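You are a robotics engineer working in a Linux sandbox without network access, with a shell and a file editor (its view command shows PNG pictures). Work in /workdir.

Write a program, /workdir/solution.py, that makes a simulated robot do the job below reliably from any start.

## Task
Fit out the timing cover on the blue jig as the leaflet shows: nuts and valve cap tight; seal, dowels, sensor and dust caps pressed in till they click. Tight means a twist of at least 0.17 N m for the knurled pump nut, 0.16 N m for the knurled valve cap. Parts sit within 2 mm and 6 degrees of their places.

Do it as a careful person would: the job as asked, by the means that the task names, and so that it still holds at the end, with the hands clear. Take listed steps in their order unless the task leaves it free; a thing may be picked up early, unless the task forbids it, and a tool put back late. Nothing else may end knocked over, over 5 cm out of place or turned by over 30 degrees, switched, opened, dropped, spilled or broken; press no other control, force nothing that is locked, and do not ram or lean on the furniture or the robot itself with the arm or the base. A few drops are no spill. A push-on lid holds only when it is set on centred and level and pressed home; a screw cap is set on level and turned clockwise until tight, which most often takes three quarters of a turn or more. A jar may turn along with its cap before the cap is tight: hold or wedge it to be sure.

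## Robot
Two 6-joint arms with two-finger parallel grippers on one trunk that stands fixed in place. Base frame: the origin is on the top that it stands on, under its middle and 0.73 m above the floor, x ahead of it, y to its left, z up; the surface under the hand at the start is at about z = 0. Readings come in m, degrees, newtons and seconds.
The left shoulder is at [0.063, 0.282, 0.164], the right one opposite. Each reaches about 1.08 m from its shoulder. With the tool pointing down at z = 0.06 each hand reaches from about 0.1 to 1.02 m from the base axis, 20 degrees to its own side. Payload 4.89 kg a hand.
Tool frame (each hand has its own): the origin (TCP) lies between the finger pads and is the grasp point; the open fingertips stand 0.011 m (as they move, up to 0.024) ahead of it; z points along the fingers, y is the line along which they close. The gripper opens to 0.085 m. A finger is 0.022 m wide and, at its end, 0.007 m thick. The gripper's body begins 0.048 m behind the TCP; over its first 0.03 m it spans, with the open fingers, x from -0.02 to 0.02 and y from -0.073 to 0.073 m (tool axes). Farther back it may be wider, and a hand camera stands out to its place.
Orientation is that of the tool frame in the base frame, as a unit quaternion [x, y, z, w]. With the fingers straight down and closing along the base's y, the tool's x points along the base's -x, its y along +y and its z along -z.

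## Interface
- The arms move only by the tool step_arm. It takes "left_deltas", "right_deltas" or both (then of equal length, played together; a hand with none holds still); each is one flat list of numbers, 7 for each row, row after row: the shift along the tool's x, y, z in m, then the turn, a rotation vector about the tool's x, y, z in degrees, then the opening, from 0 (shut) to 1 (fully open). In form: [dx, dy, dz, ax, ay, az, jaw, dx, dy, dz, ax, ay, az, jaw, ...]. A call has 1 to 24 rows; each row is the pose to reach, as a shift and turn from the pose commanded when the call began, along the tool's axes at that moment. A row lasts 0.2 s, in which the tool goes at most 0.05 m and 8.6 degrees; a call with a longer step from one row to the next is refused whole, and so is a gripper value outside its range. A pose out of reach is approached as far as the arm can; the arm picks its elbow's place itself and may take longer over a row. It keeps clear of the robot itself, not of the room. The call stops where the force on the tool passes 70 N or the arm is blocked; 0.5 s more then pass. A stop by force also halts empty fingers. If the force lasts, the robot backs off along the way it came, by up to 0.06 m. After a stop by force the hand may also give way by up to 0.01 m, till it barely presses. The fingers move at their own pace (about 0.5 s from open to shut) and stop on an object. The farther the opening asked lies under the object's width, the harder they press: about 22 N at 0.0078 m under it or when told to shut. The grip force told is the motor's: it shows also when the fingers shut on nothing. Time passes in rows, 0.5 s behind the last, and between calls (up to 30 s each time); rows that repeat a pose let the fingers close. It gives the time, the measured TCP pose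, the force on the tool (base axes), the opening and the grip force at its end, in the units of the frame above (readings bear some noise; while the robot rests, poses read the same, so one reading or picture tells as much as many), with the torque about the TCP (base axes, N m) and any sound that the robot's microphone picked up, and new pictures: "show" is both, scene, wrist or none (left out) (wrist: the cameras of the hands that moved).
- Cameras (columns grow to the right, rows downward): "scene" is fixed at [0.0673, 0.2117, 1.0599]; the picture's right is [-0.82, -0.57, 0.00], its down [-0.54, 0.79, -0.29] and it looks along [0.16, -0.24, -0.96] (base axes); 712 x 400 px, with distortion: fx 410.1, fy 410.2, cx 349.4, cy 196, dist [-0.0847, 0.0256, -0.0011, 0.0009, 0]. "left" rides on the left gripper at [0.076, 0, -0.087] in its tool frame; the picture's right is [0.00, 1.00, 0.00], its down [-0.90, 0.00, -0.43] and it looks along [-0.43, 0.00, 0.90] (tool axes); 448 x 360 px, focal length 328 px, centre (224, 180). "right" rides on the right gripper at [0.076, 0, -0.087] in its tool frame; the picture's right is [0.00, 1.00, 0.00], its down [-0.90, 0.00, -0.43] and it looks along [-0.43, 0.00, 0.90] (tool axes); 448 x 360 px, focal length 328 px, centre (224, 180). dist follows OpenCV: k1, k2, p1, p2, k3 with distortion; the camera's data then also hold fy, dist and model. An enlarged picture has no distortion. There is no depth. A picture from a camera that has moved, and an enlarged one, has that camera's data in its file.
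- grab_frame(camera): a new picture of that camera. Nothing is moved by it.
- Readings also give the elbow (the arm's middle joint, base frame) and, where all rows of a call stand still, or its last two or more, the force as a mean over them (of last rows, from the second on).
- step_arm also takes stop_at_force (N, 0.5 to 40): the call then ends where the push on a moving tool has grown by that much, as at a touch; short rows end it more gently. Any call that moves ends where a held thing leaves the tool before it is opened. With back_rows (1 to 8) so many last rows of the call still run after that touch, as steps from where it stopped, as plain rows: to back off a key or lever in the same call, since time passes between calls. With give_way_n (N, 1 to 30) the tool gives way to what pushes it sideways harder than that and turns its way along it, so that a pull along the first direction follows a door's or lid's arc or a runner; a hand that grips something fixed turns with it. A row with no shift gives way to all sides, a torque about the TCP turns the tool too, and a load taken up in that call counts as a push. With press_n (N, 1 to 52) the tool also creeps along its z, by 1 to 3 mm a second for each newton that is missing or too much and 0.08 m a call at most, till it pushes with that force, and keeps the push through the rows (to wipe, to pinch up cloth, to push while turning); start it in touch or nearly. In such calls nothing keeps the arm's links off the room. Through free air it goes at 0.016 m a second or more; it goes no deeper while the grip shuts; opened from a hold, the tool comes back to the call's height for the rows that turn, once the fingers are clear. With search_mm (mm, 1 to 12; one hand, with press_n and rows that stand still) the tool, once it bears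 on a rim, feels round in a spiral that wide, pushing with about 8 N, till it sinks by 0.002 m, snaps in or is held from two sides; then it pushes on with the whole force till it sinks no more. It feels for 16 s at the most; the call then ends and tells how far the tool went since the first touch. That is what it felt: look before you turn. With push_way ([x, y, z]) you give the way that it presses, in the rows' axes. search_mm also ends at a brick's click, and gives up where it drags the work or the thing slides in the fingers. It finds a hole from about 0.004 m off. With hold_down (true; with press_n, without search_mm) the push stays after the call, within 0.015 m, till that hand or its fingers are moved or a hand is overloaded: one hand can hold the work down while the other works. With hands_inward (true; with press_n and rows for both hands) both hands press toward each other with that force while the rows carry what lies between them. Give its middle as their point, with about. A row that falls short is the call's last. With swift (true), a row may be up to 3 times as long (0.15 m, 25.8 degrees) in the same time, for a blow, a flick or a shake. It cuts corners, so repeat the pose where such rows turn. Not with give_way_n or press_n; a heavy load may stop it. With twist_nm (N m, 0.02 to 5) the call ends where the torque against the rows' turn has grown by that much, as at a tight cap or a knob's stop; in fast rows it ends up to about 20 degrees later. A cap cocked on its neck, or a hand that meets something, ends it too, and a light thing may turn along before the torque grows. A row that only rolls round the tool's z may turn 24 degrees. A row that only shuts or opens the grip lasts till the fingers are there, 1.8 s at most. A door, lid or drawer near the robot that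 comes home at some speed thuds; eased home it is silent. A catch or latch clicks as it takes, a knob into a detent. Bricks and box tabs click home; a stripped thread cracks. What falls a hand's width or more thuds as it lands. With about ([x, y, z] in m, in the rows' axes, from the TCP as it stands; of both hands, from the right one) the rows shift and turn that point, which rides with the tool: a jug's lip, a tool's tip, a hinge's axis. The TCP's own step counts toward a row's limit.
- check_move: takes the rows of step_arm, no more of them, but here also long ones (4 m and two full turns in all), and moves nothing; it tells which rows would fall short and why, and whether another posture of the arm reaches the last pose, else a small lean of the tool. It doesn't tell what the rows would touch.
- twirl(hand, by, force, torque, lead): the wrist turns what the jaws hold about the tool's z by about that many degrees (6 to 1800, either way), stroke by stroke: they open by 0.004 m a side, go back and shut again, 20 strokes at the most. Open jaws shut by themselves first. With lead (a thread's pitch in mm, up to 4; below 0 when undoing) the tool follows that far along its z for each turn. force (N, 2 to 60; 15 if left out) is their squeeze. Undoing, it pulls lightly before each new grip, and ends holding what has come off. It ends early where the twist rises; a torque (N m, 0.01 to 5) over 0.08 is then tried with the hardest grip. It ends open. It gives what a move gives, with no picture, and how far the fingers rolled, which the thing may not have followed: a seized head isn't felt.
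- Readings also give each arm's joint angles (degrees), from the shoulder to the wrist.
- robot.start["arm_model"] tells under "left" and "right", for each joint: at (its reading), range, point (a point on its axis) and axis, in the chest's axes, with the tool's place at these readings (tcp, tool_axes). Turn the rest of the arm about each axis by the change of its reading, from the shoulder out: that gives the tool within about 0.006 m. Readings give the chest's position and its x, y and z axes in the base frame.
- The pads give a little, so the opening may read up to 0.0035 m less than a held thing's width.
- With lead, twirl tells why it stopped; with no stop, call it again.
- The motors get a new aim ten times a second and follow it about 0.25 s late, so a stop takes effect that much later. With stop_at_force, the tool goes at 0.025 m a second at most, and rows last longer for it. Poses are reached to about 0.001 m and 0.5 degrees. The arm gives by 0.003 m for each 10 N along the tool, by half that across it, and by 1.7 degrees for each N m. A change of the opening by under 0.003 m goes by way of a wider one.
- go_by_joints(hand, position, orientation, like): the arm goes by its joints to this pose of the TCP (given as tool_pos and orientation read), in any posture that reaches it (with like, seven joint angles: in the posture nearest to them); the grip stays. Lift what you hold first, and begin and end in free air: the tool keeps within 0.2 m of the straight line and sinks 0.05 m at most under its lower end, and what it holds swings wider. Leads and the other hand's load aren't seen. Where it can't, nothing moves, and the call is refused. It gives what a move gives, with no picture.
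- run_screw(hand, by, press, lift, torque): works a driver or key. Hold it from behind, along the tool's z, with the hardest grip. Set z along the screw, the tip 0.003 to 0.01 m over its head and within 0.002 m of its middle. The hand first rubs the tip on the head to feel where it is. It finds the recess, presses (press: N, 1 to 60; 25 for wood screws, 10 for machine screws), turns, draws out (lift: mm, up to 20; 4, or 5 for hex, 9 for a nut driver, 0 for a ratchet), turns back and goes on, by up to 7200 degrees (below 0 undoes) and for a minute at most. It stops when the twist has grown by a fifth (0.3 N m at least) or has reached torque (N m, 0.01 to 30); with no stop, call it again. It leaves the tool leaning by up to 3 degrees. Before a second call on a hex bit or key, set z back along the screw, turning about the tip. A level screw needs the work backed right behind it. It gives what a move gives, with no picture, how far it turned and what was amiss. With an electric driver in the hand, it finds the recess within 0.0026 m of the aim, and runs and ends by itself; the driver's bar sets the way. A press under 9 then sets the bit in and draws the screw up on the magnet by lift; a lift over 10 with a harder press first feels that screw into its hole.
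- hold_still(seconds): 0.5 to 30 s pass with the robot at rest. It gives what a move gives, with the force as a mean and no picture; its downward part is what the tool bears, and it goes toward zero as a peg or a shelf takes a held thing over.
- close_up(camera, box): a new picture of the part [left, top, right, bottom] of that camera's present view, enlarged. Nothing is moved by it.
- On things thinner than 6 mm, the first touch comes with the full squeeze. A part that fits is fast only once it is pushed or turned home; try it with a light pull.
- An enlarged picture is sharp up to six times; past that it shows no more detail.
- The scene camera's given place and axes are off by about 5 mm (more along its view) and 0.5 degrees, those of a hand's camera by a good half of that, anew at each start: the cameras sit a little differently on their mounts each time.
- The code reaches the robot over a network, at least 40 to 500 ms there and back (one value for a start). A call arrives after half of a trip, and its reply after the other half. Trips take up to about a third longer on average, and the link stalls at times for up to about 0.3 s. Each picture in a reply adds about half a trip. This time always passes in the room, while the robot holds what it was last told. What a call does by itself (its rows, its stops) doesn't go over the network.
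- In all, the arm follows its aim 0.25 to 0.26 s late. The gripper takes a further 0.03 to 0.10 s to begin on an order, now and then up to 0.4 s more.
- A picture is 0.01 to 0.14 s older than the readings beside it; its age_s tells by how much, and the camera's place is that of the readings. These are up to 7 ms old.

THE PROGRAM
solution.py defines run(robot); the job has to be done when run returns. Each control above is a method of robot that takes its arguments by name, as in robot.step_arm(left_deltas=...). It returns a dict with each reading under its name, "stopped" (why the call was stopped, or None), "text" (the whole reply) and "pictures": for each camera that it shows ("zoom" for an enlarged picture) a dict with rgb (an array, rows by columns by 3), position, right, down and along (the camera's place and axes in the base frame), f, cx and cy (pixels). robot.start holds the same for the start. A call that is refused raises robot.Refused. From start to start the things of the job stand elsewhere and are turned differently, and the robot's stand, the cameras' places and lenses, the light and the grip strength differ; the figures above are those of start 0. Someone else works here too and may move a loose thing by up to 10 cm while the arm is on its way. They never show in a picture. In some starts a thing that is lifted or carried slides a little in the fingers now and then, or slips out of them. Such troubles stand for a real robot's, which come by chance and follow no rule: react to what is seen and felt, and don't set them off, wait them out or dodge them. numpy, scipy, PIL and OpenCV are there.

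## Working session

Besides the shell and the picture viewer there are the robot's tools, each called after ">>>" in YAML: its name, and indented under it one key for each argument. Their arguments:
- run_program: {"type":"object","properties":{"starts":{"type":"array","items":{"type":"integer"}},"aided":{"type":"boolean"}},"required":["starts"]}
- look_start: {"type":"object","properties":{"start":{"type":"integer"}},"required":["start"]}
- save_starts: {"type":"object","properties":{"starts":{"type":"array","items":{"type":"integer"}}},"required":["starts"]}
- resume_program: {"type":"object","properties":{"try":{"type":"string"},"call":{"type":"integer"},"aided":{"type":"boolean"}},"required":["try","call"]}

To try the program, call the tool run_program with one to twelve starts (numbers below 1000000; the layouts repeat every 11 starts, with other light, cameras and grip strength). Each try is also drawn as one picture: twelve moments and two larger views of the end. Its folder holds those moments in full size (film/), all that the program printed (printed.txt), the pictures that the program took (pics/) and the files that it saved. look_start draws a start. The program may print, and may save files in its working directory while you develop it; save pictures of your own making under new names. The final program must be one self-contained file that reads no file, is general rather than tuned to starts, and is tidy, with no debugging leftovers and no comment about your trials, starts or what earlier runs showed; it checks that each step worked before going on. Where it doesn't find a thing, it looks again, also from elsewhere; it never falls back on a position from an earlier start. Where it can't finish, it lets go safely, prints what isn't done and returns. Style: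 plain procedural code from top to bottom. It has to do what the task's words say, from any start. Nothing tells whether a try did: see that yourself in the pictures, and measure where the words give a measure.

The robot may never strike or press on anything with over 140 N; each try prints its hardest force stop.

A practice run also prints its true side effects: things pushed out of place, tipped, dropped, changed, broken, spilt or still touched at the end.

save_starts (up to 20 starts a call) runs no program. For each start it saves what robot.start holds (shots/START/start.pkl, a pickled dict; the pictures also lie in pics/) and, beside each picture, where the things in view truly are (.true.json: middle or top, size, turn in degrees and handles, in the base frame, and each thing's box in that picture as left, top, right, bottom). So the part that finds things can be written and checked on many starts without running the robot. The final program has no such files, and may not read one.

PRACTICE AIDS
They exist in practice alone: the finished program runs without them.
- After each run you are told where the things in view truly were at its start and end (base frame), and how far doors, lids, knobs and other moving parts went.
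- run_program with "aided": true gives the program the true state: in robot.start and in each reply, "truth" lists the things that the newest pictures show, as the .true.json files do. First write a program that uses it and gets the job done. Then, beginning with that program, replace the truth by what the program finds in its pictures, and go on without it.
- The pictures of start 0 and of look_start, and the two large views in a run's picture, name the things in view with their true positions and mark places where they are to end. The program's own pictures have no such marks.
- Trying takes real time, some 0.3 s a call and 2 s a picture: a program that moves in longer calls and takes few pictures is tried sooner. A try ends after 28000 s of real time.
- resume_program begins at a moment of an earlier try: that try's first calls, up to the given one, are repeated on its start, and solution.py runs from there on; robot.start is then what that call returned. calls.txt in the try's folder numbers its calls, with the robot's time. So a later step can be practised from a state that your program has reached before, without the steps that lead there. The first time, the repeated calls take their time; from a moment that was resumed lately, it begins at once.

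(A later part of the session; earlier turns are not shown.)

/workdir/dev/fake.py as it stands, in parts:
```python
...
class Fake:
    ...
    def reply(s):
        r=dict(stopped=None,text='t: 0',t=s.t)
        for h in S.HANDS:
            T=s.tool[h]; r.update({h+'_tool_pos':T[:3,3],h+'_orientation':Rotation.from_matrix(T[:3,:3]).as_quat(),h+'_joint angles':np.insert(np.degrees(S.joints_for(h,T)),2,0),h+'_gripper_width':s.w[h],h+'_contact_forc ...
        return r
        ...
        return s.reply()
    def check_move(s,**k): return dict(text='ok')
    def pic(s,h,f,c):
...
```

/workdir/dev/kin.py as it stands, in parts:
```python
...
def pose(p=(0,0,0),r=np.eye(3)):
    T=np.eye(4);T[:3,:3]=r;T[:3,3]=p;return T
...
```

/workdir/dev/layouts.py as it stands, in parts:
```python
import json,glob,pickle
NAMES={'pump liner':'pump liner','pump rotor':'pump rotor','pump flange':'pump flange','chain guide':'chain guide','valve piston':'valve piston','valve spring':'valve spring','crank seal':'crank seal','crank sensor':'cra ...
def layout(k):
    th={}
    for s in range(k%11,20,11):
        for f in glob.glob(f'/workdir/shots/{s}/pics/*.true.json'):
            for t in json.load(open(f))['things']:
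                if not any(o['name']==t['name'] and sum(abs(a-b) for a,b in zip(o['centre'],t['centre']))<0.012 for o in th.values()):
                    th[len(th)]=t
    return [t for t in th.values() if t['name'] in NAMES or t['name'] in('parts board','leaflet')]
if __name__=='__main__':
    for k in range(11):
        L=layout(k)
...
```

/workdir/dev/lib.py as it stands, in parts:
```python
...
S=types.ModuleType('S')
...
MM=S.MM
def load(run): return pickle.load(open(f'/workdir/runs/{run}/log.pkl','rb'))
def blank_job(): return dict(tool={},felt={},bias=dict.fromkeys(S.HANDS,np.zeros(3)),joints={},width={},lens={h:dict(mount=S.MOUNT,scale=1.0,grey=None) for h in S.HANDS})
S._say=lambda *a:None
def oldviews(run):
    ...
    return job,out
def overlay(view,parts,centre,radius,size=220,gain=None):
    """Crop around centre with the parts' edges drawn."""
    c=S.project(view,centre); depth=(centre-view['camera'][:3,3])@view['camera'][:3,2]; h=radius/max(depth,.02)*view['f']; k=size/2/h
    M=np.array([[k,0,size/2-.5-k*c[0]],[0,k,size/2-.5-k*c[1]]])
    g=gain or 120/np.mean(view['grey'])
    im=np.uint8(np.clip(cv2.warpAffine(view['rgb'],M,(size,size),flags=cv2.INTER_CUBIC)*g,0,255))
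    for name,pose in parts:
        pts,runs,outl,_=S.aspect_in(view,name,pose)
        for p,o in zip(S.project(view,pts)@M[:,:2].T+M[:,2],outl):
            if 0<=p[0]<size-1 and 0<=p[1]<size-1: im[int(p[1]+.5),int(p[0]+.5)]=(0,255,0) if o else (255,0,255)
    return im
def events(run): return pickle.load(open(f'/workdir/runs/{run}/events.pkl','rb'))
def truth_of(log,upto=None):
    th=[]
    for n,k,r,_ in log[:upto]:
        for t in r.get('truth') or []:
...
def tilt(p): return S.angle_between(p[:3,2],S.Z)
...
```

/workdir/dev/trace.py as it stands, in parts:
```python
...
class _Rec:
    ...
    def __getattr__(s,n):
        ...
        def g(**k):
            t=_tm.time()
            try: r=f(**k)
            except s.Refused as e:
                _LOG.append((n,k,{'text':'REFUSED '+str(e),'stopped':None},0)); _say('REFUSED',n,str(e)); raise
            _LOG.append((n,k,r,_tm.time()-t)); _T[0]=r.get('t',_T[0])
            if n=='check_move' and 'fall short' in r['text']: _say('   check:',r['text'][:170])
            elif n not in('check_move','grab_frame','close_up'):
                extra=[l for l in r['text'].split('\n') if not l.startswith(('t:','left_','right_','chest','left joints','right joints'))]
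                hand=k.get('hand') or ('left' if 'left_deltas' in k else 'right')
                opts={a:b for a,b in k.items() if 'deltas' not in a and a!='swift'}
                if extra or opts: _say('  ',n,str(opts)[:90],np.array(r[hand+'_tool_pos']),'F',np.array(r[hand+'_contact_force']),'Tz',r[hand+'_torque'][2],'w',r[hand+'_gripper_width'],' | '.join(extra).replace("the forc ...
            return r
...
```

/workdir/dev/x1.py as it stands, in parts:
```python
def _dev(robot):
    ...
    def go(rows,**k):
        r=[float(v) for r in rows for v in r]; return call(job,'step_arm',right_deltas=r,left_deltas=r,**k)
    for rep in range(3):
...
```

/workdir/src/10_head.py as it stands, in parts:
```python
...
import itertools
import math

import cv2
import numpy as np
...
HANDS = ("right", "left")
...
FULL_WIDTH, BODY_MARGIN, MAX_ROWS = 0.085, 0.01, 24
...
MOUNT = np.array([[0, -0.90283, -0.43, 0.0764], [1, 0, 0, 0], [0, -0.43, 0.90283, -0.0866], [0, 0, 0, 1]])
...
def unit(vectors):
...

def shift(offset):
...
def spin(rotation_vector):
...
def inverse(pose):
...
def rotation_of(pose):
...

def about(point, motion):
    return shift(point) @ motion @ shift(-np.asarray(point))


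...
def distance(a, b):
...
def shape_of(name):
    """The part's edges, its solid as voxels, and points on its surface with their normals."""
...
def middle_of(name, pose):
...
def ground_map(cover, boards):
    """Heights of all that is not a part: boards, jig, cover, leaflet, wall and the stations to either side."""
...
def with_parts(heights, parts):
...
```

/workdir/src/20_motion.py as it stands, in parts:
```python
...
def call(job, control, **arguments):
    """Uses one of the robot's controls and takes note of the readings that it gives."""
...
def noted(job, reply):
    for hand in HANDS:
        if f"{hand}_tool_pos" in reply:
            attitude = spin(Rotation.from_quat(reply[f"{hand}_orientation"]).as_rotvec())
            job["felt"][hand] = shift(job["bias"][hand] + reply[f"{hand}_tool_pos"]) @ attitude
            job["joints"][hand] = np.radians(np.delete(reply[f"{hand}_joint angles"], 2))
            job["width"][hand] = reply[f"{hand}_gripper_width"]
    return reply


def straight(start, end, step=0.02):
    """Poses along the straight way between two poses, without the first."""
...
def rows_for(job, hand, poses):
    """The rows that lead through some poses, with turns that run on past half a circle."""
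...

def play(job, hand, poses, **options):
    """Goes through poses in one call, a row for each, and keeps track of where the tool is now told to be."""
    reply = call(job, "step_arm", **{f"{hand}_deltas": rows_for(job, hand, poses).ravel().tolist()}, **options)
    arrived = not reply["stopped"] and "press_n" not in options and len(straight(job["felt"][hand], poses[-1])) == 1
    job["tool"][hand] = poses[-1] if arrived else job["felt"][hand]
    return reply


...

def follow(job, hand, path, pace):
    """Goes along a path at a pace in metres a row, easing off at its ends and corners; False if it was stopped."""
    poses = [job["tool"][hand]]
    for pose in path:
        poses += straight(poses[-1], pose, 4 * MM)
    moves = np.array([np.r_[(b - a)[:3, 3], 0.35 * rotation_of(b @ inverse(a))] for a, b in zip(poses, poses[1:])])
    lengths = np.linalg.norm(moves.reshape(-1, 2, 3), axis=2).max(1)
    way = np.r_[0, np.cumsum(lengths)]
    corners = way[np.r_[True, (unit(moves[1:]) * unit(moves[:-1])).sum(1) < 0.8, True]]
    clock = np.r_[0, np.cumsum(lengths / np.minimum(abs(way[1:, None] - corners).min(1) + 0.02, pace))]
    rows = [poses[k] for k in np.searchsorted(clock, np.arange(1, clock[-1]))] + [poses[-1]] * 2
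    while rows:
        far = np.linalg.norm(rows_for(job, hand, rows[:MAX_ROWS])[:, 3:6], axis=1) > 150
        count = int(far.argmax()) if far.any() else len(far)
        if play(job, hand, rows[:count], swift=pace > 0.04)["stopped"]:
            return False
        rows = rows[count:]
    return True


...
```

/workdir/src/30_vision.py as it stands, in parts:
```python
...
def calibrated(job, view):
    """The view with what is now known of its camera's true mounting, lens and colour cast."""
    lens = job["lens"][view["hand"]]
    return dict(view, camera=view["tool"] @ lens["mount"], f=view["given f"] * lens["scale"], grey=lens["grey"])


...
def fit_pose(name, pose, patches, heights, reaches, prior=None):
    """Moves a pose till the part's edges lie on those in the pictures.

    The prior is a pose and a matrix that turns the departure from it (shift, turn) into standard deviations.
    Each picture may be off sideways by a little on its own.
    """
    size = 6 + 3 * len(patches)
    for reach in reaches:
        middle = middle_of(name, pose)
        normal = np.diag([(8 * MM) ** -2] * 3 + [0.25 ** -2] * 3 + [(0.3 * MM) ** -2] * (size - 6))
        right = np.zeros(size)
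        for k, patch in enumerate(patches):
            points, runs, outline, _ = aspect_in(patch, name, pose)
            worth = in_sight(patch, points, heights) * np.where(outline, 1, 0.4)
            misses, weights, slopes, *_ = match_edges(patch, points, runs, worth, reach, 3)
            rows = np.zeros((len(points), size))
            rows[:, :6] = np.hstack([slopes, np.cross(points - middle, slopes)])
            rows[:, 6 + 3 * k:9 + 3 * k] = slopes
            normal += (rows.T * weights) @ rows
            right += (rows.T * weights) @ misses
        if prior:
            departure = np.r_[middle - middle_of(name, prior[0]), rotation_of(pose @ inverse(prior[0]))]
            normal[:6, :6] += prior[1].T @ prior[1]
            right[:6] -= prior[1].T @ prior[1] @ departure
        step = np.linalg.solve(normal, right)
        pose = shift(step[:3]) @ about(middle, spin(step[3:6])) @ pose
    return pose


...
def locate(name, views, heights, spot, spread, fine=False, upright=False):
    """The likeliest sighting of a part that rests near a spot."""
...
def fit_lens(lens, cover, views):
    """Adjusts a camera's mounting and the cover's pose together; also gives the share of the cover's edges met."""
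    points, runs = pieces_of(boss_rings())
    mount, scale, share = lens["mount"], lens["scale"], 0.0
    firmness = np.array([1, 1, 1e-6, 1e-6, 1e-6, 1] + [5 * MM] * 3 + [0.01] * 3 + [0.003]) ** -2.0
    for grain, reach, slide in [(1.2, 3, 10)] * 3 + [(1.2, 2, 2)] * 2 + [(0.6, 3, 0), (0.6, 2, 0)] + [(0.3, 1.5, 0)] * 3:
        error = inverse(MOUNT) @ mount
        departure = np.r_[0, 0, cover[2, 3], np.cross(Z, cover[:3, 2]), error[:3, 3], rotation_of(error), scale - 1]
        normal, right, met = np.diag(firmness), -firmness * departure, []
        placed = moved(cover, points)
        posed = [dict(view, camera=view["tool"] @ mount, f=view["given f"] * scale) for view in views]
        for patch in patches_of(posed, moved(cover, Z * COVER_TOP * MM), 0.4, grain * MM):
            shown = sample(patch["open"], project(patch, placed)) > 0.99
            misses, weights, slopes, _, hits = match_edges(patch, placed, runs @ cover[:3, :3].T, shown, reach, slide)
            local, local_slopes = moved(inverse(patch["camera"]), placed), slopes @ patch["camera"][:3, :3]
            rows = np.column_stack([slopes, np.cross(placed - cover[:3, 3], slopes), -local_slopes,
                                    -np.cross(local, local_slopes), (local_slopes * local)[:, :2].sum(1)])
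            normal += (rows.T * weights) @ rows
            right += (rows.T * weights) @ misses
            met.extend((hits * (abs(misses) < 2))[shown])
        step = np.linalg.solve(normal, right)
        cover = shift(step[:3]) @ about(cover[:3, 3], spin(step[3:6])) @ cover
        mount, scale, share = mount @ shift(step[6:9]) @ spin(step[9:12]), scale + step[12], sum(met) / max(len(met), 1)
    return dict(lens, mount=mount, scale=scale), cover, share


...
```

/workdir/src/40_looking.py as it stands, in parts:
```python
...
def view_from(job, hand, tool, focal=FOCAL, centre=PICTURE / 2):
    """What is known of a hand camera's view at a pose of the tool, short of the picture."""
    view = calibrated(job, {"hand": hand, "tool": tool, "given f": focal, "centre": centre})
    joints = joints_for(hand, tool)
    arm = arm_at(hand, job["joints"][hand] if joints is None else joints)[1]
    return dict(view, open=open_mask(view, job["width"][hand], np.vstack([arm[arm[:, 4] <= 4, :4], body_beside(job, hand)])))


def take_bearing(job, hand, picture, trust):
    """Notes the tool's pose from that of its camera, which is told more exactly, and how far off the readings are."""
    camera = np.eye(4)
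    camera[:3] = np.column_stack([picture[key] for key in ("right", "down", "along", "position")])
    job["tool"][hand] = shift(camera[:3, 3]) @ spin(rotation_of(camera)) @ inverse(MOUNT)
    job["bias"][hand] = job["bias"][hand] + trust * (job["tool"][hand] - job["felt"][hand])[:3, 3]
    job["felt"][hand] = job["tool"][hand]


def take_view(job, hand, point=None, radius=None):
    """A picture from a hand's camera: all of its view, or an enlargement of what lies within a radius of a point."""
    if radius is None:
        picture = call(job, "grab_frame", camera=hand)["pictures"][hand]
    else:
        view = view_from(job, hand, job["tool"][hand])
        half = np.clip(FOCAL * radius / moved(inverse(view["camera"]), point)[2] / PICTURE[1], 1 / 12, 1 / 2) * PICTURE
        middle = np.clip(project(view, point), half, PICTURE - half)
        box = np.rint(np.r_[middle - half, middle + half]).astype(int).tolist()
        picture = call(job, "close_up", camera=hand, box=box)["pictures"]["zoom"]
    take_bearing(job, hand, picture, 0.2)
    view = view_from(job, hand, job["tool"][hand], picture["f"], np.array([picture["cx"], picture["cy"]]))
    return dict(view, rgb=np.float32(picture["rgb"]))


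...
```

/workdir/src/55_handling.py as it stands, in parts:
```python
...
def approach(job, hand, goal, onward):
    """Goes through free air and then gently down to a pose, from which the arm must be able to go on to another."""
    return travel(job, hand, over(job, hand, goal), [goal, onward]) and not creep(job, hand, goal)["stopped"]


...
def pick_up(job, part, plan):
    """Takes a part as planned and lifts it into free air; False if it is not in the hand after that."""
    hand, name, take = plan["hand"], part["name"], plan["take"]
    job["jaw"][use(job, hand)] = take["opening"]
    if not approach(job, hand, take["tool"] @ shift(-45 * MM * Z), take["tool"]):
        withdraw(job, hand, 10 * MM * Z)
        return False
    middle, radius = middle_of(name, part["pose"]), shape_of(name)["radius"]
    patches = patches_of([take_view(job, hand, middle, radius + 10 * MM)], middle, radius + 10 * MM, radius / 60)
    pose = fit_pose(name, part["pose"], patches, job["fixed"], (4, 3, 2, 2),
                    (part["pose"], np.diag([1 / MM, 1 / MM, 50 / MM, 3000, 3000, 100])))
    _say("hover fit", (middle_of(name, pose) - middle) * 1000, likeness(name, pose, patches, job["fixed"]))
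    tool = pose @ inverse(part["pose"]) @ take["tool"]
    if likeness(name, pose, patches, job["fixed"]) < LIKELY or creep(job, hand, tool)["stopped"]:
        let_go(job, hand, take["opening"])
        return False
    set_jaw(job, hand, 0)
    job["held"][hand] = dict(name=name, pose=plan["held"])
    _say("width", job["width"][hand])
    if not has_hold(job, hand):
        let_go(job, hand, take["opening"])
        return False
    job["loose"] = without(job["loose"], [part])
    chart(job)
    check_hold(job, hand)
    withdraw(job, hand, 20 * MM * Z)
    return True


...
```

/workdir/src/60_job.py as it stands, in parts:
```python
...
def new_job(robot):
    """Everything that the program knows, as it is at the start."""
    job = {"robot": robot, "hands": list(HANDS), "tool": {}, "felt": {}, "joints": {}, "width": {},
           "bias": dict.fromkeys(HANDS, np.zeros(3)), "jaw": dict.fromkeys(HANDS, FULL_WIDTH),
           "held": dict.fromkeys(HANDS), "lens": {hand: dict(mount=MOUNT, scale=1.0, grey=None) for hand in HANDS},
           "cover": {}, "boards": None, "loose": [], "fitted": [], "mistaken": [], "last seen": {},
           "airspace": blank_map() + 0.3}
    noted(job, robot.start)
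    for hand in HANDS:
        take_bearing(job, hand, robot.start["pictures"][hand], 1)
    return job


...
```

```bash
cd /workdir/dev && cat > show.py <<'E'
"""show.py RUN a b : readings of calls a..b"""
from lib import *
np.set_printoptions(precision=1,suppress=True,linewidth=200)
log=load(sys.argv[1]); job=blank_job()
for i in range(int(sys.argv[2]),min(int(sys.argv[3])+1,len(log))):
    n,k,r,_=log[i]; S.noted(job,r)
    h=k.get('hand') or k.get('camera') or ('left' if 'left_deltas' in k else 'right')
    if 't' not in r:
        if n!='check_move': print(i,n)
        continue
    extra=[l for l in r['text'].split('\n') if not l.startswith(('t:','left_','right_','chest'))]
    T=job['felt'][h]
    print(i,'%.0f'%r['t'],{a:b for a,b in k.items() if 'deltas' not in a and a not in('hand','push_way','about','swift')} or '',T[:3,3]*1000,'F',np.array(r[h+'_contact_force']),'T',r[h+'_torque'],'w%.1f'%(1000*r[h+'_gripper_width']),'j6 %.0f'%r[h+'_joint angles'][6],' | '.join(extra).replace("the force on the tool changed by as much as was asked; the commanded pose now lies on the row's line, as far along as the tool got",'touch')[:400])
E
python show.py 009_start28 147 163; python show.py 009_start30 148 158;  python show.py 009_start24 741 749; python - <<'E'
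from lib import *
log=load('009_start28'); print({k:v for k,v in log[333][2].items() if not k.startswith(('left','right','chest','truth','text'))}); print({k:v for k,v in log[653][2].items() if not k.startswith(('left','right','chest','truth','text'))})
E
```

```text
147 255 {'stop_at_force': 5} [348.6   6.3  73.4] F [ 0.5  0.9 -1.7] T [-0.06, -0.03, -0.03] w49.8 j6 110 left joints allow a turn about the tool's z of: [280.0, -60.0] | stopped in row 11 (left hand): touch
148 256  [349.4   6.7  73.4] F [-2.6 -1.4  1.9] T [-0.02, -0.03, -0.05] w49.8 j6 109 left joints allow a turn about the tool's z of: [280.0, -60.0]
149 257  [349.3   6.5  72.6] F [-2.8 -0.4  6. ] T [0.01, -0.18, -0.02] w49.8 j6 109 left joints allow a turn about the tool's z of: [280.0, -60.0]
150 258  [349.3   6.5  72.3] F [-5.8 -1.4  7.2] T [-0.01, -0.11, -0.04] w49.8 j6 109 left joints allow a turn about the tool's z of: [280.0, -60.0]
151 260  [349.1   6.6  71.7] F [-5.7 -1.4  9.3] T [-0.02, -0.04, -0.06] w49.8 j6 109 left joints allow a turn about the tool's z of: [280.0, -60.0]
152 261  [349.1   6.6  71.6] F [-3.6 -0.7 14.7] T [-0.01, 0.02, -0.04] w49.8 j6 109 left joints allow a turn about the tool's z of: [280.0, -60.0]
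153 262  [349.1   6.5  71.6] F [-4.3  0.  16.1] T [0.01, 0.05, -0.02] w49.8 j6 109 left joints allow a turn about the tool's z of: [280.0, -60.0]
154 263  [349.2   6.5  71.3] F [-7.2  0.2 19.6] T [-0.02, 0.14, -0.02] w49.8 j6 109 left joints allow a turn about the tool's z of: [280.0, -60.0]
155 264  [349.2   6.6  71.1] F [-10.1   2.2  23.6] T [-0.02, -0.06, -0.05] w49.8 j6 109 left joints allow a turn about the tool's z of: [280.0, -60.0]
156 265  [349.    6.7  70.7] F [-10.6   1.5  24.4] T [-0.04, -0.24, -0.03] w49.8 j6 109 left joints allow a turn about the tool's z of: [280.0, -60.0]
157 266  [348.7   6.4  70.2] F [-11.1   2.2  31.3] T [-0.09, -0.42, 0.01] w49.8 j6 109 left joints allow a turn about the tool's z of: [280.0, -60.0]
158 268  [348.6   6.3  70.1] F [-12.6   3.1  32.8] T [-0.02, -0.43, 0.04] w49.8 j6 109 left joints allow a turn about the tool's z of: [280.0, -60.0]
159 269  [348.6   6.2  70.1] F [-12.3   2.9  36. ] T [-0.01, -0.43, 0.01] w49.8 j6 110 left joints allow a turn about the tool's z of: [280.0, -60.0]
160 270  [348.5   6.1  70. ] F [-14.1   4.4  40.1] T [0.07, -0.43, 0.02] w49.8 j6 110 left joints allow a turn about the tool's z of: [280.0, -60.0]
161 271  [348.5   6.   69.8] F [-15.4   6.   43.6] T [0.09, -0.49, 0.04] w49.8 j6 110 left joints allow a turn about the tool's z of: [280.0, -60.0]
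162 274 {'stop_at_force': 40} [348.7   6.4  70.7] F [-2.  -0.2  1.4] T [-0.05, -0.03, -0.06] w49.8 j6 109 left joints allow a turn about the tool's z of: [280.0, -60.0]
163 276  [349.7   6.7  69.7] F [ 0.  -0.5 -0.6] T [0.04, -0.03, 0.01] w63.1 j6 109 left joints allow a turn about the tool's z of: [280.0, -60.0]
148 186 {'stop_at_force': 5} [348.2   7.6  75.2] F [0.4 0.1 0.2] T [0.01, 0.02, -0.01] w48.4 j6 -90 left joints allow a turn about the tool's z of: [80.0, -260.0] | stopped in row 8 (left hand): touch
149 187  [349.2   7.2  73.8] F [ 0.7 -0.2 -0.5] T [0.03, 0.01, 0.06] w48.4 j6 -90 left joints allow a turn about the tool's z of: [80.0, -260.0]
150 188  [349.    7.1  72.3] F [-0.6 -0.2 -0.7] T [-0.01, 0.0, 0.0] w48.4 j6 -90 left joints allow a turn about the tool's z of: [80.0, -260.0]
151 189  [349.    7.   71.1] F [-0.4 -0.2 -0.5] T [-0.04, 0.0, 0.01] w48.4 j6 -90 left joints allow a turn about the tool's z of: [80.0, -260.0]
152 190  [348.9   7.2  68.6] F [-0.2  0.5 -0.7] T [0.02, 0.02, 0.01] w48.4 j6 -90 left joints allow a turn about the tool's z of: [80.0, -260.0]
153 190  [348.9   7.3  67.4] F [-0.1  0.7 -1.1] T [0.02, 0.01, 0.04] w48.4 j6 -90 left joints allow a turn about the tool's z of: [80.0, -260.0]
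154 191  [348.7   6.6  66.3] F [ 0.3  1.2 -0.8] T [0.04, -0.02, 0.02] w48.4 j6 -90 left joints allow a turn about the tool's z of: [80.0, -260.0]
155 192  [348.8   6.7  65.4] F [0.6 1.  1.2] T [0.02, 0.03, 0.01] w48.4 j6 -90 left joints allow a turn about the tool's z of: [80.0, -260.0]
156 193  [349.4   7.3  64.6] F [0.6 3.  3.6] T [0.05, -0.05, -0.05] w48.4 j6 -90 left joints allow a turn about the tool's z of: [80.0, -260.0] | heard: snap
157 193  [349.5   7.4  64.4] F [2.8 4.  4.7] T [0.05, 0.13, -0.03] w48.4 j6 -90 left joints allow a turn about the tool's z of: [80.0, -260.0]
158 194  [349.5   7.4  64.4] F [2.6 5.7 9.6] T [0.07, 0.12, -0.01] w48.4 j6 -90 left joints allow a turn about the tool's z of: [80.0, -260.0]
741 1088 {'stop_at_force': 5} [350.1  19.1  85. ] F [-1.1 -0.4 -0.2] T [0.03, 0.03, 0.03] w11.9 j6 48 left joints allow a turn about the tool's z of: [220.0, -120.0] | stopped in row 13 (left hand): touch
742 1089  [350.7  18.6  84.8] F [-4.5 -1.   2.8] T [-0.01, 0.17, 0.0] w11.9 j6 48 left joints allow a turn about the tool's z of: [220.0, -120.0]
743 1090  [350.6  18.7  84.3] F [-2.9 -0.5  3.1] T [-0.03, 0.11, 0.01] w11.9 j6 48 left joints allow a turn about the tool's z of: [220.0, -120.0]
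744 1090  [351.   18.8  83.7] F [-2.8 -0.8  6.2] T [-0.03, 0.11, 0.0] w11.9 j6 48 left joints allow a turn about the tool's z of: [220.0, -120.0]
745 1091  [350.9  18.7  83. ] F [-2.7  1.   9.2] T [0.0, 0.09, -0.01] w11.9 j6 49 left joints allow a turn about the tool's z of: [220.0, -120.0]
746 1092  [351.   18.6  82.2] F [-3.   0.9 11.2] T [0.06, 0.09, 0.01] w11.9 j6 49 left joints allow a turn about the tool's z of: [220.0, -120.0]
747 1093  [351.1  18.7  82. ] F [-4.5  1.3 12.9] T [0.03, 0.13, 0.01] w11.9 j6 48 left joints allow a turn about the tool's z of: [220.0, -120.0]
748 1094  [350.9  18.8  78.8] F [-5.4  0.3 10.8] T [-0.03, 0.14, 0.02] w11.9 j6 48 left joints allow a turn about the tool's z of: [220.0, -120.0] | heard: snap
749 1094  [350.6  18.5  78.2] F [-5.5  4.7 14.3] T [0.14, 0.13, 0.02] w11.9 j6 49 left joints allow a turn about the tool's z of: [220.0, -120.0]
{'stopped': 'the twist at the wrist rose to the torque asked for', 't': 852.1, 'fingers rolled': 1045.0, 'strokes': 8, 'pictures': {}}
{'stopped': None, 't': 1437.5, 'heard': 'snap', 'pictures': {}}
```

```bash
cd /workdir/dev && cat > v1.py <<'E'
from lib import *
ims=[]
for run in sys.argv[1:]:
    job,V=oldviews(run); ev=events(run); job['lens']=ev[-1][3]['lens']; V={v['call']:S.calibrated(job,v) for v in V}
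    n=0
    for e in ev:
        if e[0]=='check_hold':
            n+=1
            if n%2: continue
            h=e[4][0]; held=e[3]['held'][h]; v=V[e[1]]; pose=v['tool']@held['pose']; name=held['name']
            ims.append(overlay(v,[(name,pose)],S.middle_of(name,pose),S.shape_of(name)['radius']+6*MM,300))
ims=ims[:15]; ims+=[0*ims[0]]*(-len(ims)%5)
cv2.imwrite('/workdir/pics/v1.png',np.vstack([np.hstack(ims[i:i+5]) for i in range(0,len(ims),5)])[:,:,::-1])
E
python v1.py 009_start28 009_start24
```

```text
(no output)
```

View /workdir/pics/v1.png

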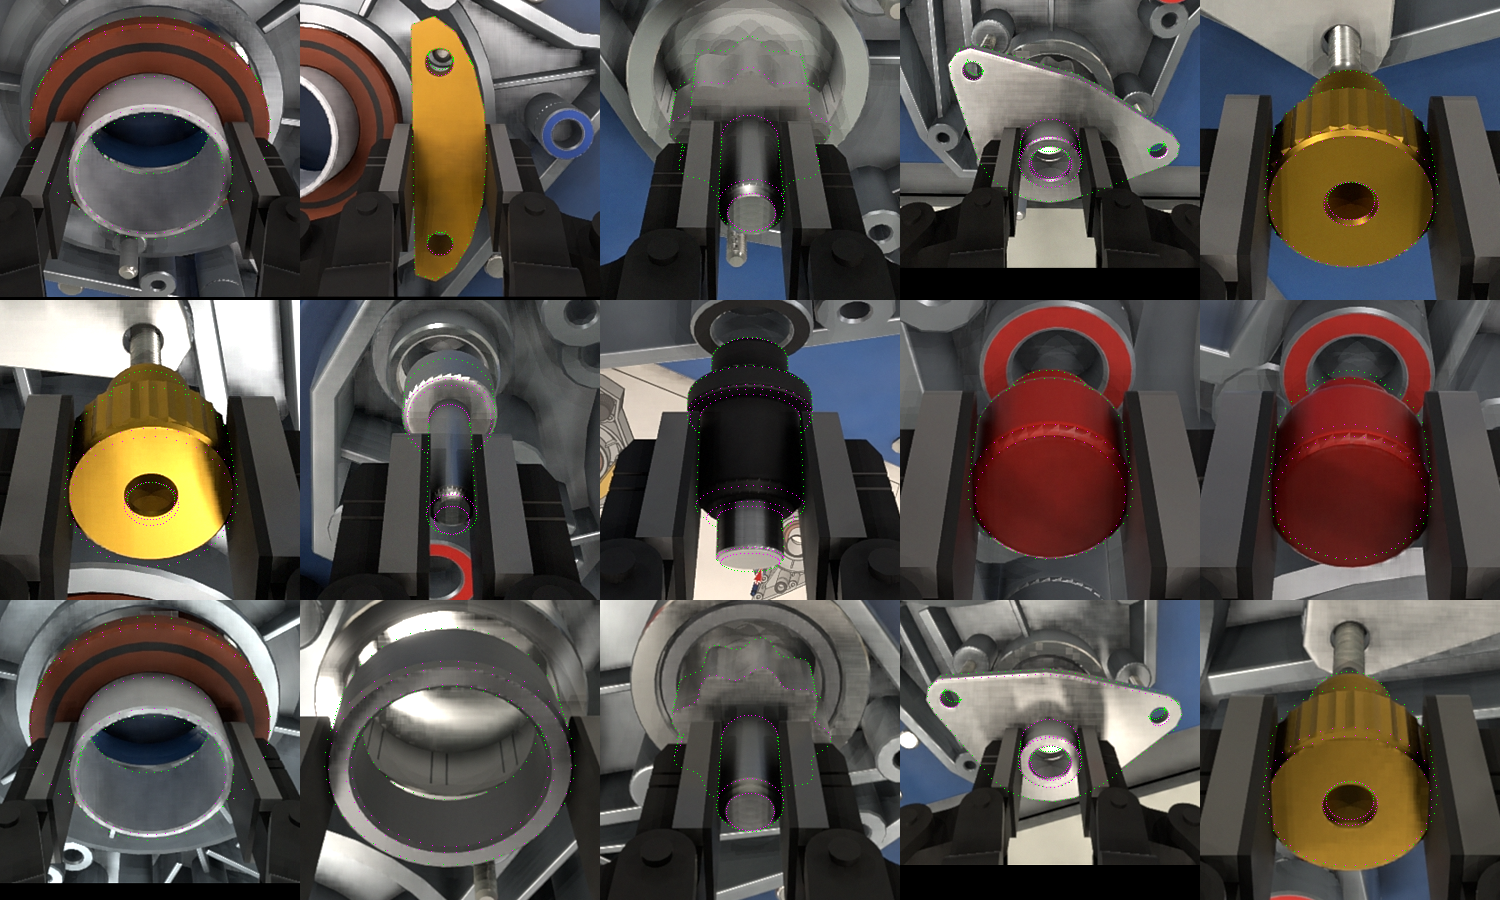

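```bash
cd /workdir/dev && cat > a8.py <<'E'
from lib import *
np.set_printoptions(precision=2,suppress=True,linewidth=200)
def tp(p):
    C=np.eye(4); C[:3]=np.column_stack([p['right'],p['down'],p['along'],p['position']])
    return S.shift(C[:3,3])@S.spin(S.rotation_of(C))@S.inverse(S.MOUNT)
d=lambda a,b:np.r_[(a-b)[:3,3]*1000,np.degrees(S.rotation_of(a@S.inverse(b)))]
for s in (22,24,25,26,27,29):
  log=load(f'007_start{s}'); job=blank_job(); S.noted(job,log[0][2])
  cmd={h:S.shift(job['felt'][h][:3,3])@S.DOWN for h in S.HANDS}; A=[];B=[]
  for i,(n,k,r,_) in enumerate(log):
    S.noted(job,r)
    if n=='step_arm':
        hand='left' if 'left_deltas' in k else 'right'
        row=np.array(k[hand+'_deltas']).reshape(-1,7)[-1]
        cmd[hand]=cmd[hand]@S.shift(row[:3])@S.spin(np.radians(row[3:6]))
    elif n in('grab_frame','close_up'):
        T=tp(list(r['pictures'].values())[0]); hand=k['camera']; A.append(d(T,cmd[hand])); B.append(d(job['felt'][hand],cmd[hand]))
  print(s,'pic rot',np.mean(A,0)[3:],np.std(A,0)[3:],'read',np.mean(B,0),np.std(B,0), log[0][2]['right_orientation'],r.get('right_orientation'))
print([l[2]['right_orientation'] for l in log if 't' in l[2]][3:6])
E
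python a8.py
```

```text
22 pic rot [ 0.07  0.14 -0.02] [0.12 0.12 0.12] read [-0.21 -0.14 -0.01  0.05  0.05  0.02] [0.96 0.97 0.97 0.14 0.14 0.12] [0.0, 1.0, 0.0, 0.0] None
24 pic rot [-0.09  0.07  0.01] [0.12 0.13 0.1 ] read [-0.15 -0.27  0.07 -0.    0.02 -0.01] [0.52 0.69 0.55 0.13 0.15 0.12] [0.0, 1.0, 0.0, 0.0] None
25 pic rot [0.03 0.   0.  ] [0.1  0.13 0.1 ] read [-0.66 -0.18 -0.11 -0.02  0.03  0.01] [1.26 0.88 1.03 0.12 0.15 0.11] [0.0, 1.0, 0.0, 0.0] None
26 pic rot [-0.01 -0.04  0.02] [0.11 0.12 0.12] read [-0.22 -0.22 -0.33 -0.01  0.    0.05] [1.06 0.78 0.8  0.12 0.12 0.12] [0.0, 1.0, 0.0, 0.0] None
27 pic rot [0.07 0.07 0.05] [0.12 0.1  0.14] read [-0.27  0.03  0.18  0.02  0.07  0.01] [0.99 1.31 1.05 0.15 0.12 0.15] [0.0, 1.0, 0.0, 0.0] None
29 pic rot [ 0.07  0.   -0.05] [0.12 0.12 0.12] read [ 0.02 -0.21 -0.05  0.05 -0.03 -0.03] [0.52 0.65 0.77 0.13 0.13 0.13] [0.0, 1.0, 0.001, 0.0] None
[[-0.381, 0.898, -0.086, -0.202], [-0.377, 0.909, -0.068, -0.166], [-0.375, 0.91, -0.068, -0.163]]
```

```bash
cd /workdir && python - <<'E'
p='src/20_motion.py'; s=open(p).read()
s=s.replace('''shift(job["bias"][hand] + reply[f"{hand}_tool_pos"])''','''shift(reply[f"{hand}_tool_pos"])''')
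s=s.replace('''            job["width"][hand] = reply[f"{hand}_gripper_width"]
''','''            job["width"][hand] = reply[f"{hand}_gripper_width"]
            job["force"][hand] = np.array(reply[f"{hand}_contact_force"])
    job["heard"] += re.findall(r"\\w+", reply.get("heard", ""))
''')
a=s.index('def play('); b=s.index('def follow(')
s=s[:a]+'''def track(job, hand, told, step=0.0):
    """Keeps track of the pose that the tool is told to take, from which rows count, and about which it trembles.

    The pose as reckoned from the rows, if it can be, is blended with the readings by a Kalman filter.
    """
    felt = job["felt"][hand]
    tremble = 0.35 * MM + 0.04 * step + 0.3 * MM * max(np.linalg.norm(job["force"][hand]) - 1.5, 0)
    noise = np.diag([tremble ** 2] * 3 + [(0.002 + 2 * tremble) ** 2] * 3)
    if told is None or (departure(felt, told) ** 2 > 30 * np.diag(noise + job["doubt"][hand]) + (4 * MM) ** 2).any():
        job["tool"][hand], job["doubt"][hand] = felt, noise
        return
    lever = np.eye(6)
    lever[:3, 3:] = np.cross((told - job["tool"][hand])[:3, 3], np.eye(3))
    doubt = lever @ job["doubt"][hand] @ lever.T + np.eye(6) * (0.02 * MM) ** 2
    gain = doubt @ inverse(doubt + noise)
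    job["tool"][hand], job["doubt"][hand] = nudged(told, gain @ departure(felt, told)), doubt - gain @ doubt


def play(job, hand, poses, **options):
    """Goes through poses in one call, a row for each."""
    reply = call(job, "step_arm", **{f"{hand}_deltas": rows_for(job, hand, poses).ravel().tolist()}, **options)
    poses = [job["tool"][hand]] + poses
    if "press_n" in options or "give_way_n" in options or reply["stopped"] and "row's line" not in reply["text"]:
        track(job, hand, None)
    elif reply["stopped"]:
        line = [pose for a, b in zip(poses, poses[1:]) for pose in straight(a, b, 0.2 * MM)]
        track(job, hand, min(line, key=lambda pose: distance(pose[:3, 3], job["felt"][hand][:3, 3])))
        way = unit((poses[-1] - poses[0])[:3, 3])
        job["doubt"][hand][:3, :3] += np.outer(way, way) * (0.4 * MM) ** 2
    else:
        track(job, hand, poses[-1], distance(poses[-1][:3, 3], poses[-4:][0][:3, 3]) / 2)
    return reply


def creep(job, hand, goal, crawl=0.0, force=4):
    """Goes straight to a pose, slowing to a crawl for the last stretch; tells whether something stopped it."""
    line = straight(job["tool"][hand], goal, 0.1 * MM)
    left, rows = len(line), []
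    while left:
        left = max(left - int(np.clip((left - crawl / (0.1 * MM)) / 3, 10, 50)), 0)
        rows.append(line[-1 - left])
    return any(play(job, hand, rows[first:first + MAX_ROWS], stop_at_force=force)["stopped"]
               for first in range(0, len(rows), MAX_ROWS))


'''+s[b:]
s=s.replace('''    rows = [poses[k] for k in np.searchsorted(clock, np.arange(1, clock[-1]))] + [poses[-1]] * 2
''','''    rows = [poses[k] for k in np.searchsorted(clock, np.arange(1, clock[-3:][0]))] + poses[-2:]
''')
open(p,'w').write(s)
p='src/10_head.py'; s=open(p).read()
s=s.replace("import math\n","import math\nimport re\n").replace('''def about(''','''def departure(pose, other):
    """How a pose differs from another: the shift and the turn, both in the base's axes."""
    return np.r_[(pose - other)[:3, 3], rotation_of(pose @ inverse(other))]


def nudged(pose, change):
    return shift(change[:3]) @ about(pose[:3, 3], spin(change[3:6])) @ pose


def about(''')
open(p,'w').write(s)
p='src/30_vision.py'; s=open(p).read()
s=s.replace('''    lens = job["lens"][view["hand"]]
    return dict(view, camera=view["tool"] @ lens["mount"], f=view["given f"] * lens["scale"], grey=lens["grey"])
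''','''    lens, tool = job["lens"][view["hand"]], nudged(view["given tool"], np.mean(job["offsets"][view["hand"]], 0))
    return dict(view, tool=tool, camera=tool @ lens["mount"], f=view["given f"] * lens["scale"], grey=lens["grey"])
''').replace("departure = np.r_[middle","strayed = np.r_[middle").replace("prior[1] @ departure","prior[1] @ strayed").replace("departure = np.r_[0, 0","strayed = np.r_[0, 0").replace("-firmness * departure","-firmness * strayed").replace("cover = shift(step[:3]) @ about(cover[:3, 3], spin(step[3:6])) @ cover","cover = nudged(cover, step)")
open(p,'w').write(s)
p='src/40_looking.py'; s=open(p).read()
a=s.index('def take_bearing('); b=s.index('def take_view(')
s=s[:a]+'''def given_tool(job, hand, picture):
    """The tool's pose as a picture's data have it; notes by how much that is off from the readings."""
    camera = np.eye(4)
    camera[:3] = np.column_stack([picture[key] for key in ("right", "down", "along", "position")])
    tool = shift(camera[:3, 3]) @ spin(rotation_of(camera)) @ inverse(MOUNT)
    job["offsets"][hand].append(departure(job["felt"][hand], tool))
    return tool


'''+s[b:]
s=s.replace('''    take_bearing(job, hand, picture, 0.2)
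    view = view_from(job, hand, job["tool"][hand], picture["f"]''','''    view = view_from(job, hand, given_tool(job, hand, picture), picture["f"]''').replace('{"hand": hand, "tool": tool,','{"hand": hand, "given tool": tool,')
open(p,'w').write(s)
p='src/60_job.py'; s=open(p).read()
s=s.replace('''"bias": dict.fromkeys(HANDS, np.zeros(3)),''','''"force": {}, "doubt": {}, "heard": [], "offsets": {hand: [] for hand in HANDS},''').replace('''        take_bearing(job, hand, robot.start["pictures"][hand], 1)
''','''        given_tool(job, hand, robot.start["pictures"][hand])
        track(job, hand, None)
''')
open(p,'w').write(s)
p='src/55_handling.py'; s=open(p).read()
s=s.replace('''creep(job, hand, goal)["stopped"]''','creep(job, hand, goal)').replace('''creep(job, hand, tool)["stopped"]''','creep(job, hand, tool)')
open(p,'w').write(s)
p='dev/lib.py'; s=open(p).read()
a=s.index('def blank_job'); b=s.index('def overlay')
s=s[:a]+'''def blank_job(): return dict(tool={},felt={},force={},heard=[],offsets={h:[] for h in S.HANDS},joints={},width={},lens={h:dict(mount=S.MOUNT,scale=1.0,grey=None) for h in S.HANDS})
S._say=lambda *a:None
def oldviews(run,log=None):
    log=log or load(run); job=blank_job(); out=[]
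    for i,(n,k,r,_) in enumerate(log):
        S.noted(job,r)
        if n in('grab_frame','close_up') and k['camera']!='scene':
            hand=k['camera']; p=list(r['pictures'].values())[0]
            v=S.view_from(job,hand,S.given_tool(job,hand,p),p['f'],np.array([p['cx'],p['cy']]))
            out.append(dict(v,rgb=np.float32(p['rgb']),zoom=n=='close_up',call=i,truth=r.get('truth') or [],thing=k.get('thing')))
    return job,out
'''+s[b:]
open(p,'w').write(s)
E
sed -i 's/0.0764\]/0.0763]/' src/10_head.py
cd dev; cat > recal.py <<'E'
"""recal(run): views with a fresh calibration, cached"""
from lib import *
import os
def recal(run,fresh=False):
    job,V=oldviews(run); ev=events(run); f=f'/tmp/recal_{run}.pkl'
    if fresh or not os.path.exists(f):
        out={}
        for e in {e[4][2][0]['hand']:e for e in ev if e[0]=='fit_lens'}.values():
            h=e[4][2][0]['hand']; job['lens'][h]=e[4][0]
            out[h]=S.fit_lens(e[4][0],e[4][1],[S.calibrated(job,v) for v in V if v['hand']==h and v['call']<e[1]])
        pickle.dump(out,open(f,'wb'))
    out=pickle.load(open(f,'rb')); job['cover']={}
    for h,(lens,cover,share) in out.items(): job['lens'][h]=lens; job['cover'][h]=job['station']=cover
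    job['boards']=[e for e in ev if e[0]=='find_boards'][0][5]; job['ground']=S.ground_map(job['station'],job['boards']); job['hands']=list(out)
    return job,[S.calibrated(job,v) for v in V],ev
if __name__=='__main__':
    np.set_printoptions(precision=2,suppress=True)
    for run in sys.argv[1:]:
        job,V,ev=recal(run,True); print(run,[(c[:2,3]*1000,np.degrees(S.rotation_of(c))[2:]) for c in job['cover'].values()])
E
python recal.py 009_start24 009_start28 009_start30
```

```text
009_start24 [(array([349.02, -92.96]), array([0.03])), (array([349.1 , -93.05]), array([0.01]))]
009_start28 [(array([349.06,   7.08]), array([0.05])), (array([348.98,   7.02]), array([-0.01]))]
009_start30 [(array([349.01,   6.86]), array([0.01])), (array([348.87,   7.04]), array([0.08]))]
```

```bash
cd /workdir/dev && cat > e1.py <<'E'
"""Builds a test set of close looks with truth."""
from recal import *
CASES=[]
for run in sys.argv[1:]:
    job,V,ev=recal(run); log=load(run); cases=[]
    for e in ev:
        if e[0]!='inspect': continue
        views=[v for v in V if e[1]<=v['call']<e[2]]; s=[x for x in e[4] if isinstance(x,dict)][0]; spot=S.middle_of(s['name'],s['pose'])
        T=[t for v in views for t in v['truth'] if t['name'] in NAMES] or truth_of(log,e[2])
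        T=[t for t in T if NAMES[t['name']]==s['name'] and S.distance(t['centre'],spot)<.02]
        cases.append(dict(run=run,call=e[1],name=s['name'],spot=spot,truth=T[0] if T else None,views=[dict(v,rgb=np.uint8(v['rgb']),open=np.uint8(v['open'])) for v in views],fitted=e[3]['fitted']))
    pickle.dump((job['station'],job['boards'],cases),open(f'/workdir/dev/cases_{run}.pkl','wb'))
E
python e1.py 009_start24 009_start28 009_start30; cat > e2.py <<'E'
from lib import *
def cases(pat='*'):
    for f in sorted(glob.glob(f'/workdir/dev/cases_{pat}.pkl')):
        st,b,cs=pickle.load(open(f,'rb')); g=S.ground_map(st,b)
        for c in cs:
            c['views']=[dict(v,rgb=np.float32(v['rgb']),open=np.float32(v['open'])) for v in c['views']]; c['heights']=S.with_parts(g,c['fitted']); yield c
def grid(ims,n,name):
    ims=ims+[0*ims[0]]*(-len(ims)%n); cv2.imwrite(f'/workdir/pics/{name}.png',np.vstack([np.hstack(ims[i:i+n]) for i in range(0,len(ims),n)])[:,:,::-1])
if __name__=='__main__':
    ims=[]; seen=set(); R={}
    for c in cases():
        p=S.locate(c['name'],c['views'],c['heights'],c['spot'],14*MM,fine=True); t=c['truth']
        bad=t and (p['score']<.65 or abs(tilt(p['pose'])-t['tilt'])>4)
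        R.setdefault(c['name'],[]).append(f"{p['score']:.2f}"+('(false)' if not t else f"(T{tilt(p['pose']):.0f}/{t['tilt']})" if abs(tilt(p['pose'])-t['tilt'])>4 else ''))
        if bad and (c['run'],c['name']) not in seen:
            seen.add((c['run'],c['name']))
            ims+=[overlay(v,[(c['name'],p['pose'])],c['spot'],S.shape_of(c['name'])['radius']+6*MM,260) for v in c['views'][:2]]
    for k,v in R.items(): print(k,*v)
    grid(ims[:24],6,'e2')
E
python e2.py
```

```text
crank seal 0.66 0.63 0.72 0.77
chain guide 0.93 0.78 0.83
pump liner 0.79 0.63 0.69
pump rotor 0.65 0.68 0.80
pump flange 0.82 0.74 0.70
pump nut 0.71 0.73 0.69 0.66 0.65 0.66
valve piston 0.55 0.36(false) 0.25(false) 0.65 0.53
valve spring 0.59 0.54 0.54 0.55
valve cap 0.54 0.38 0.52 0.29 0.53 0.39(false) 0.00(false) 0.51 0.44 0.55
dowel 0.85(T180/0) 0.83 0.83(T180/0) 0.85(T180/0) 0.90 0.83(T180/0)
crank sensor 0.76 0.77 0.78
dust cap 0.87 0.88 0.85 0.85 0.83 0.83
```

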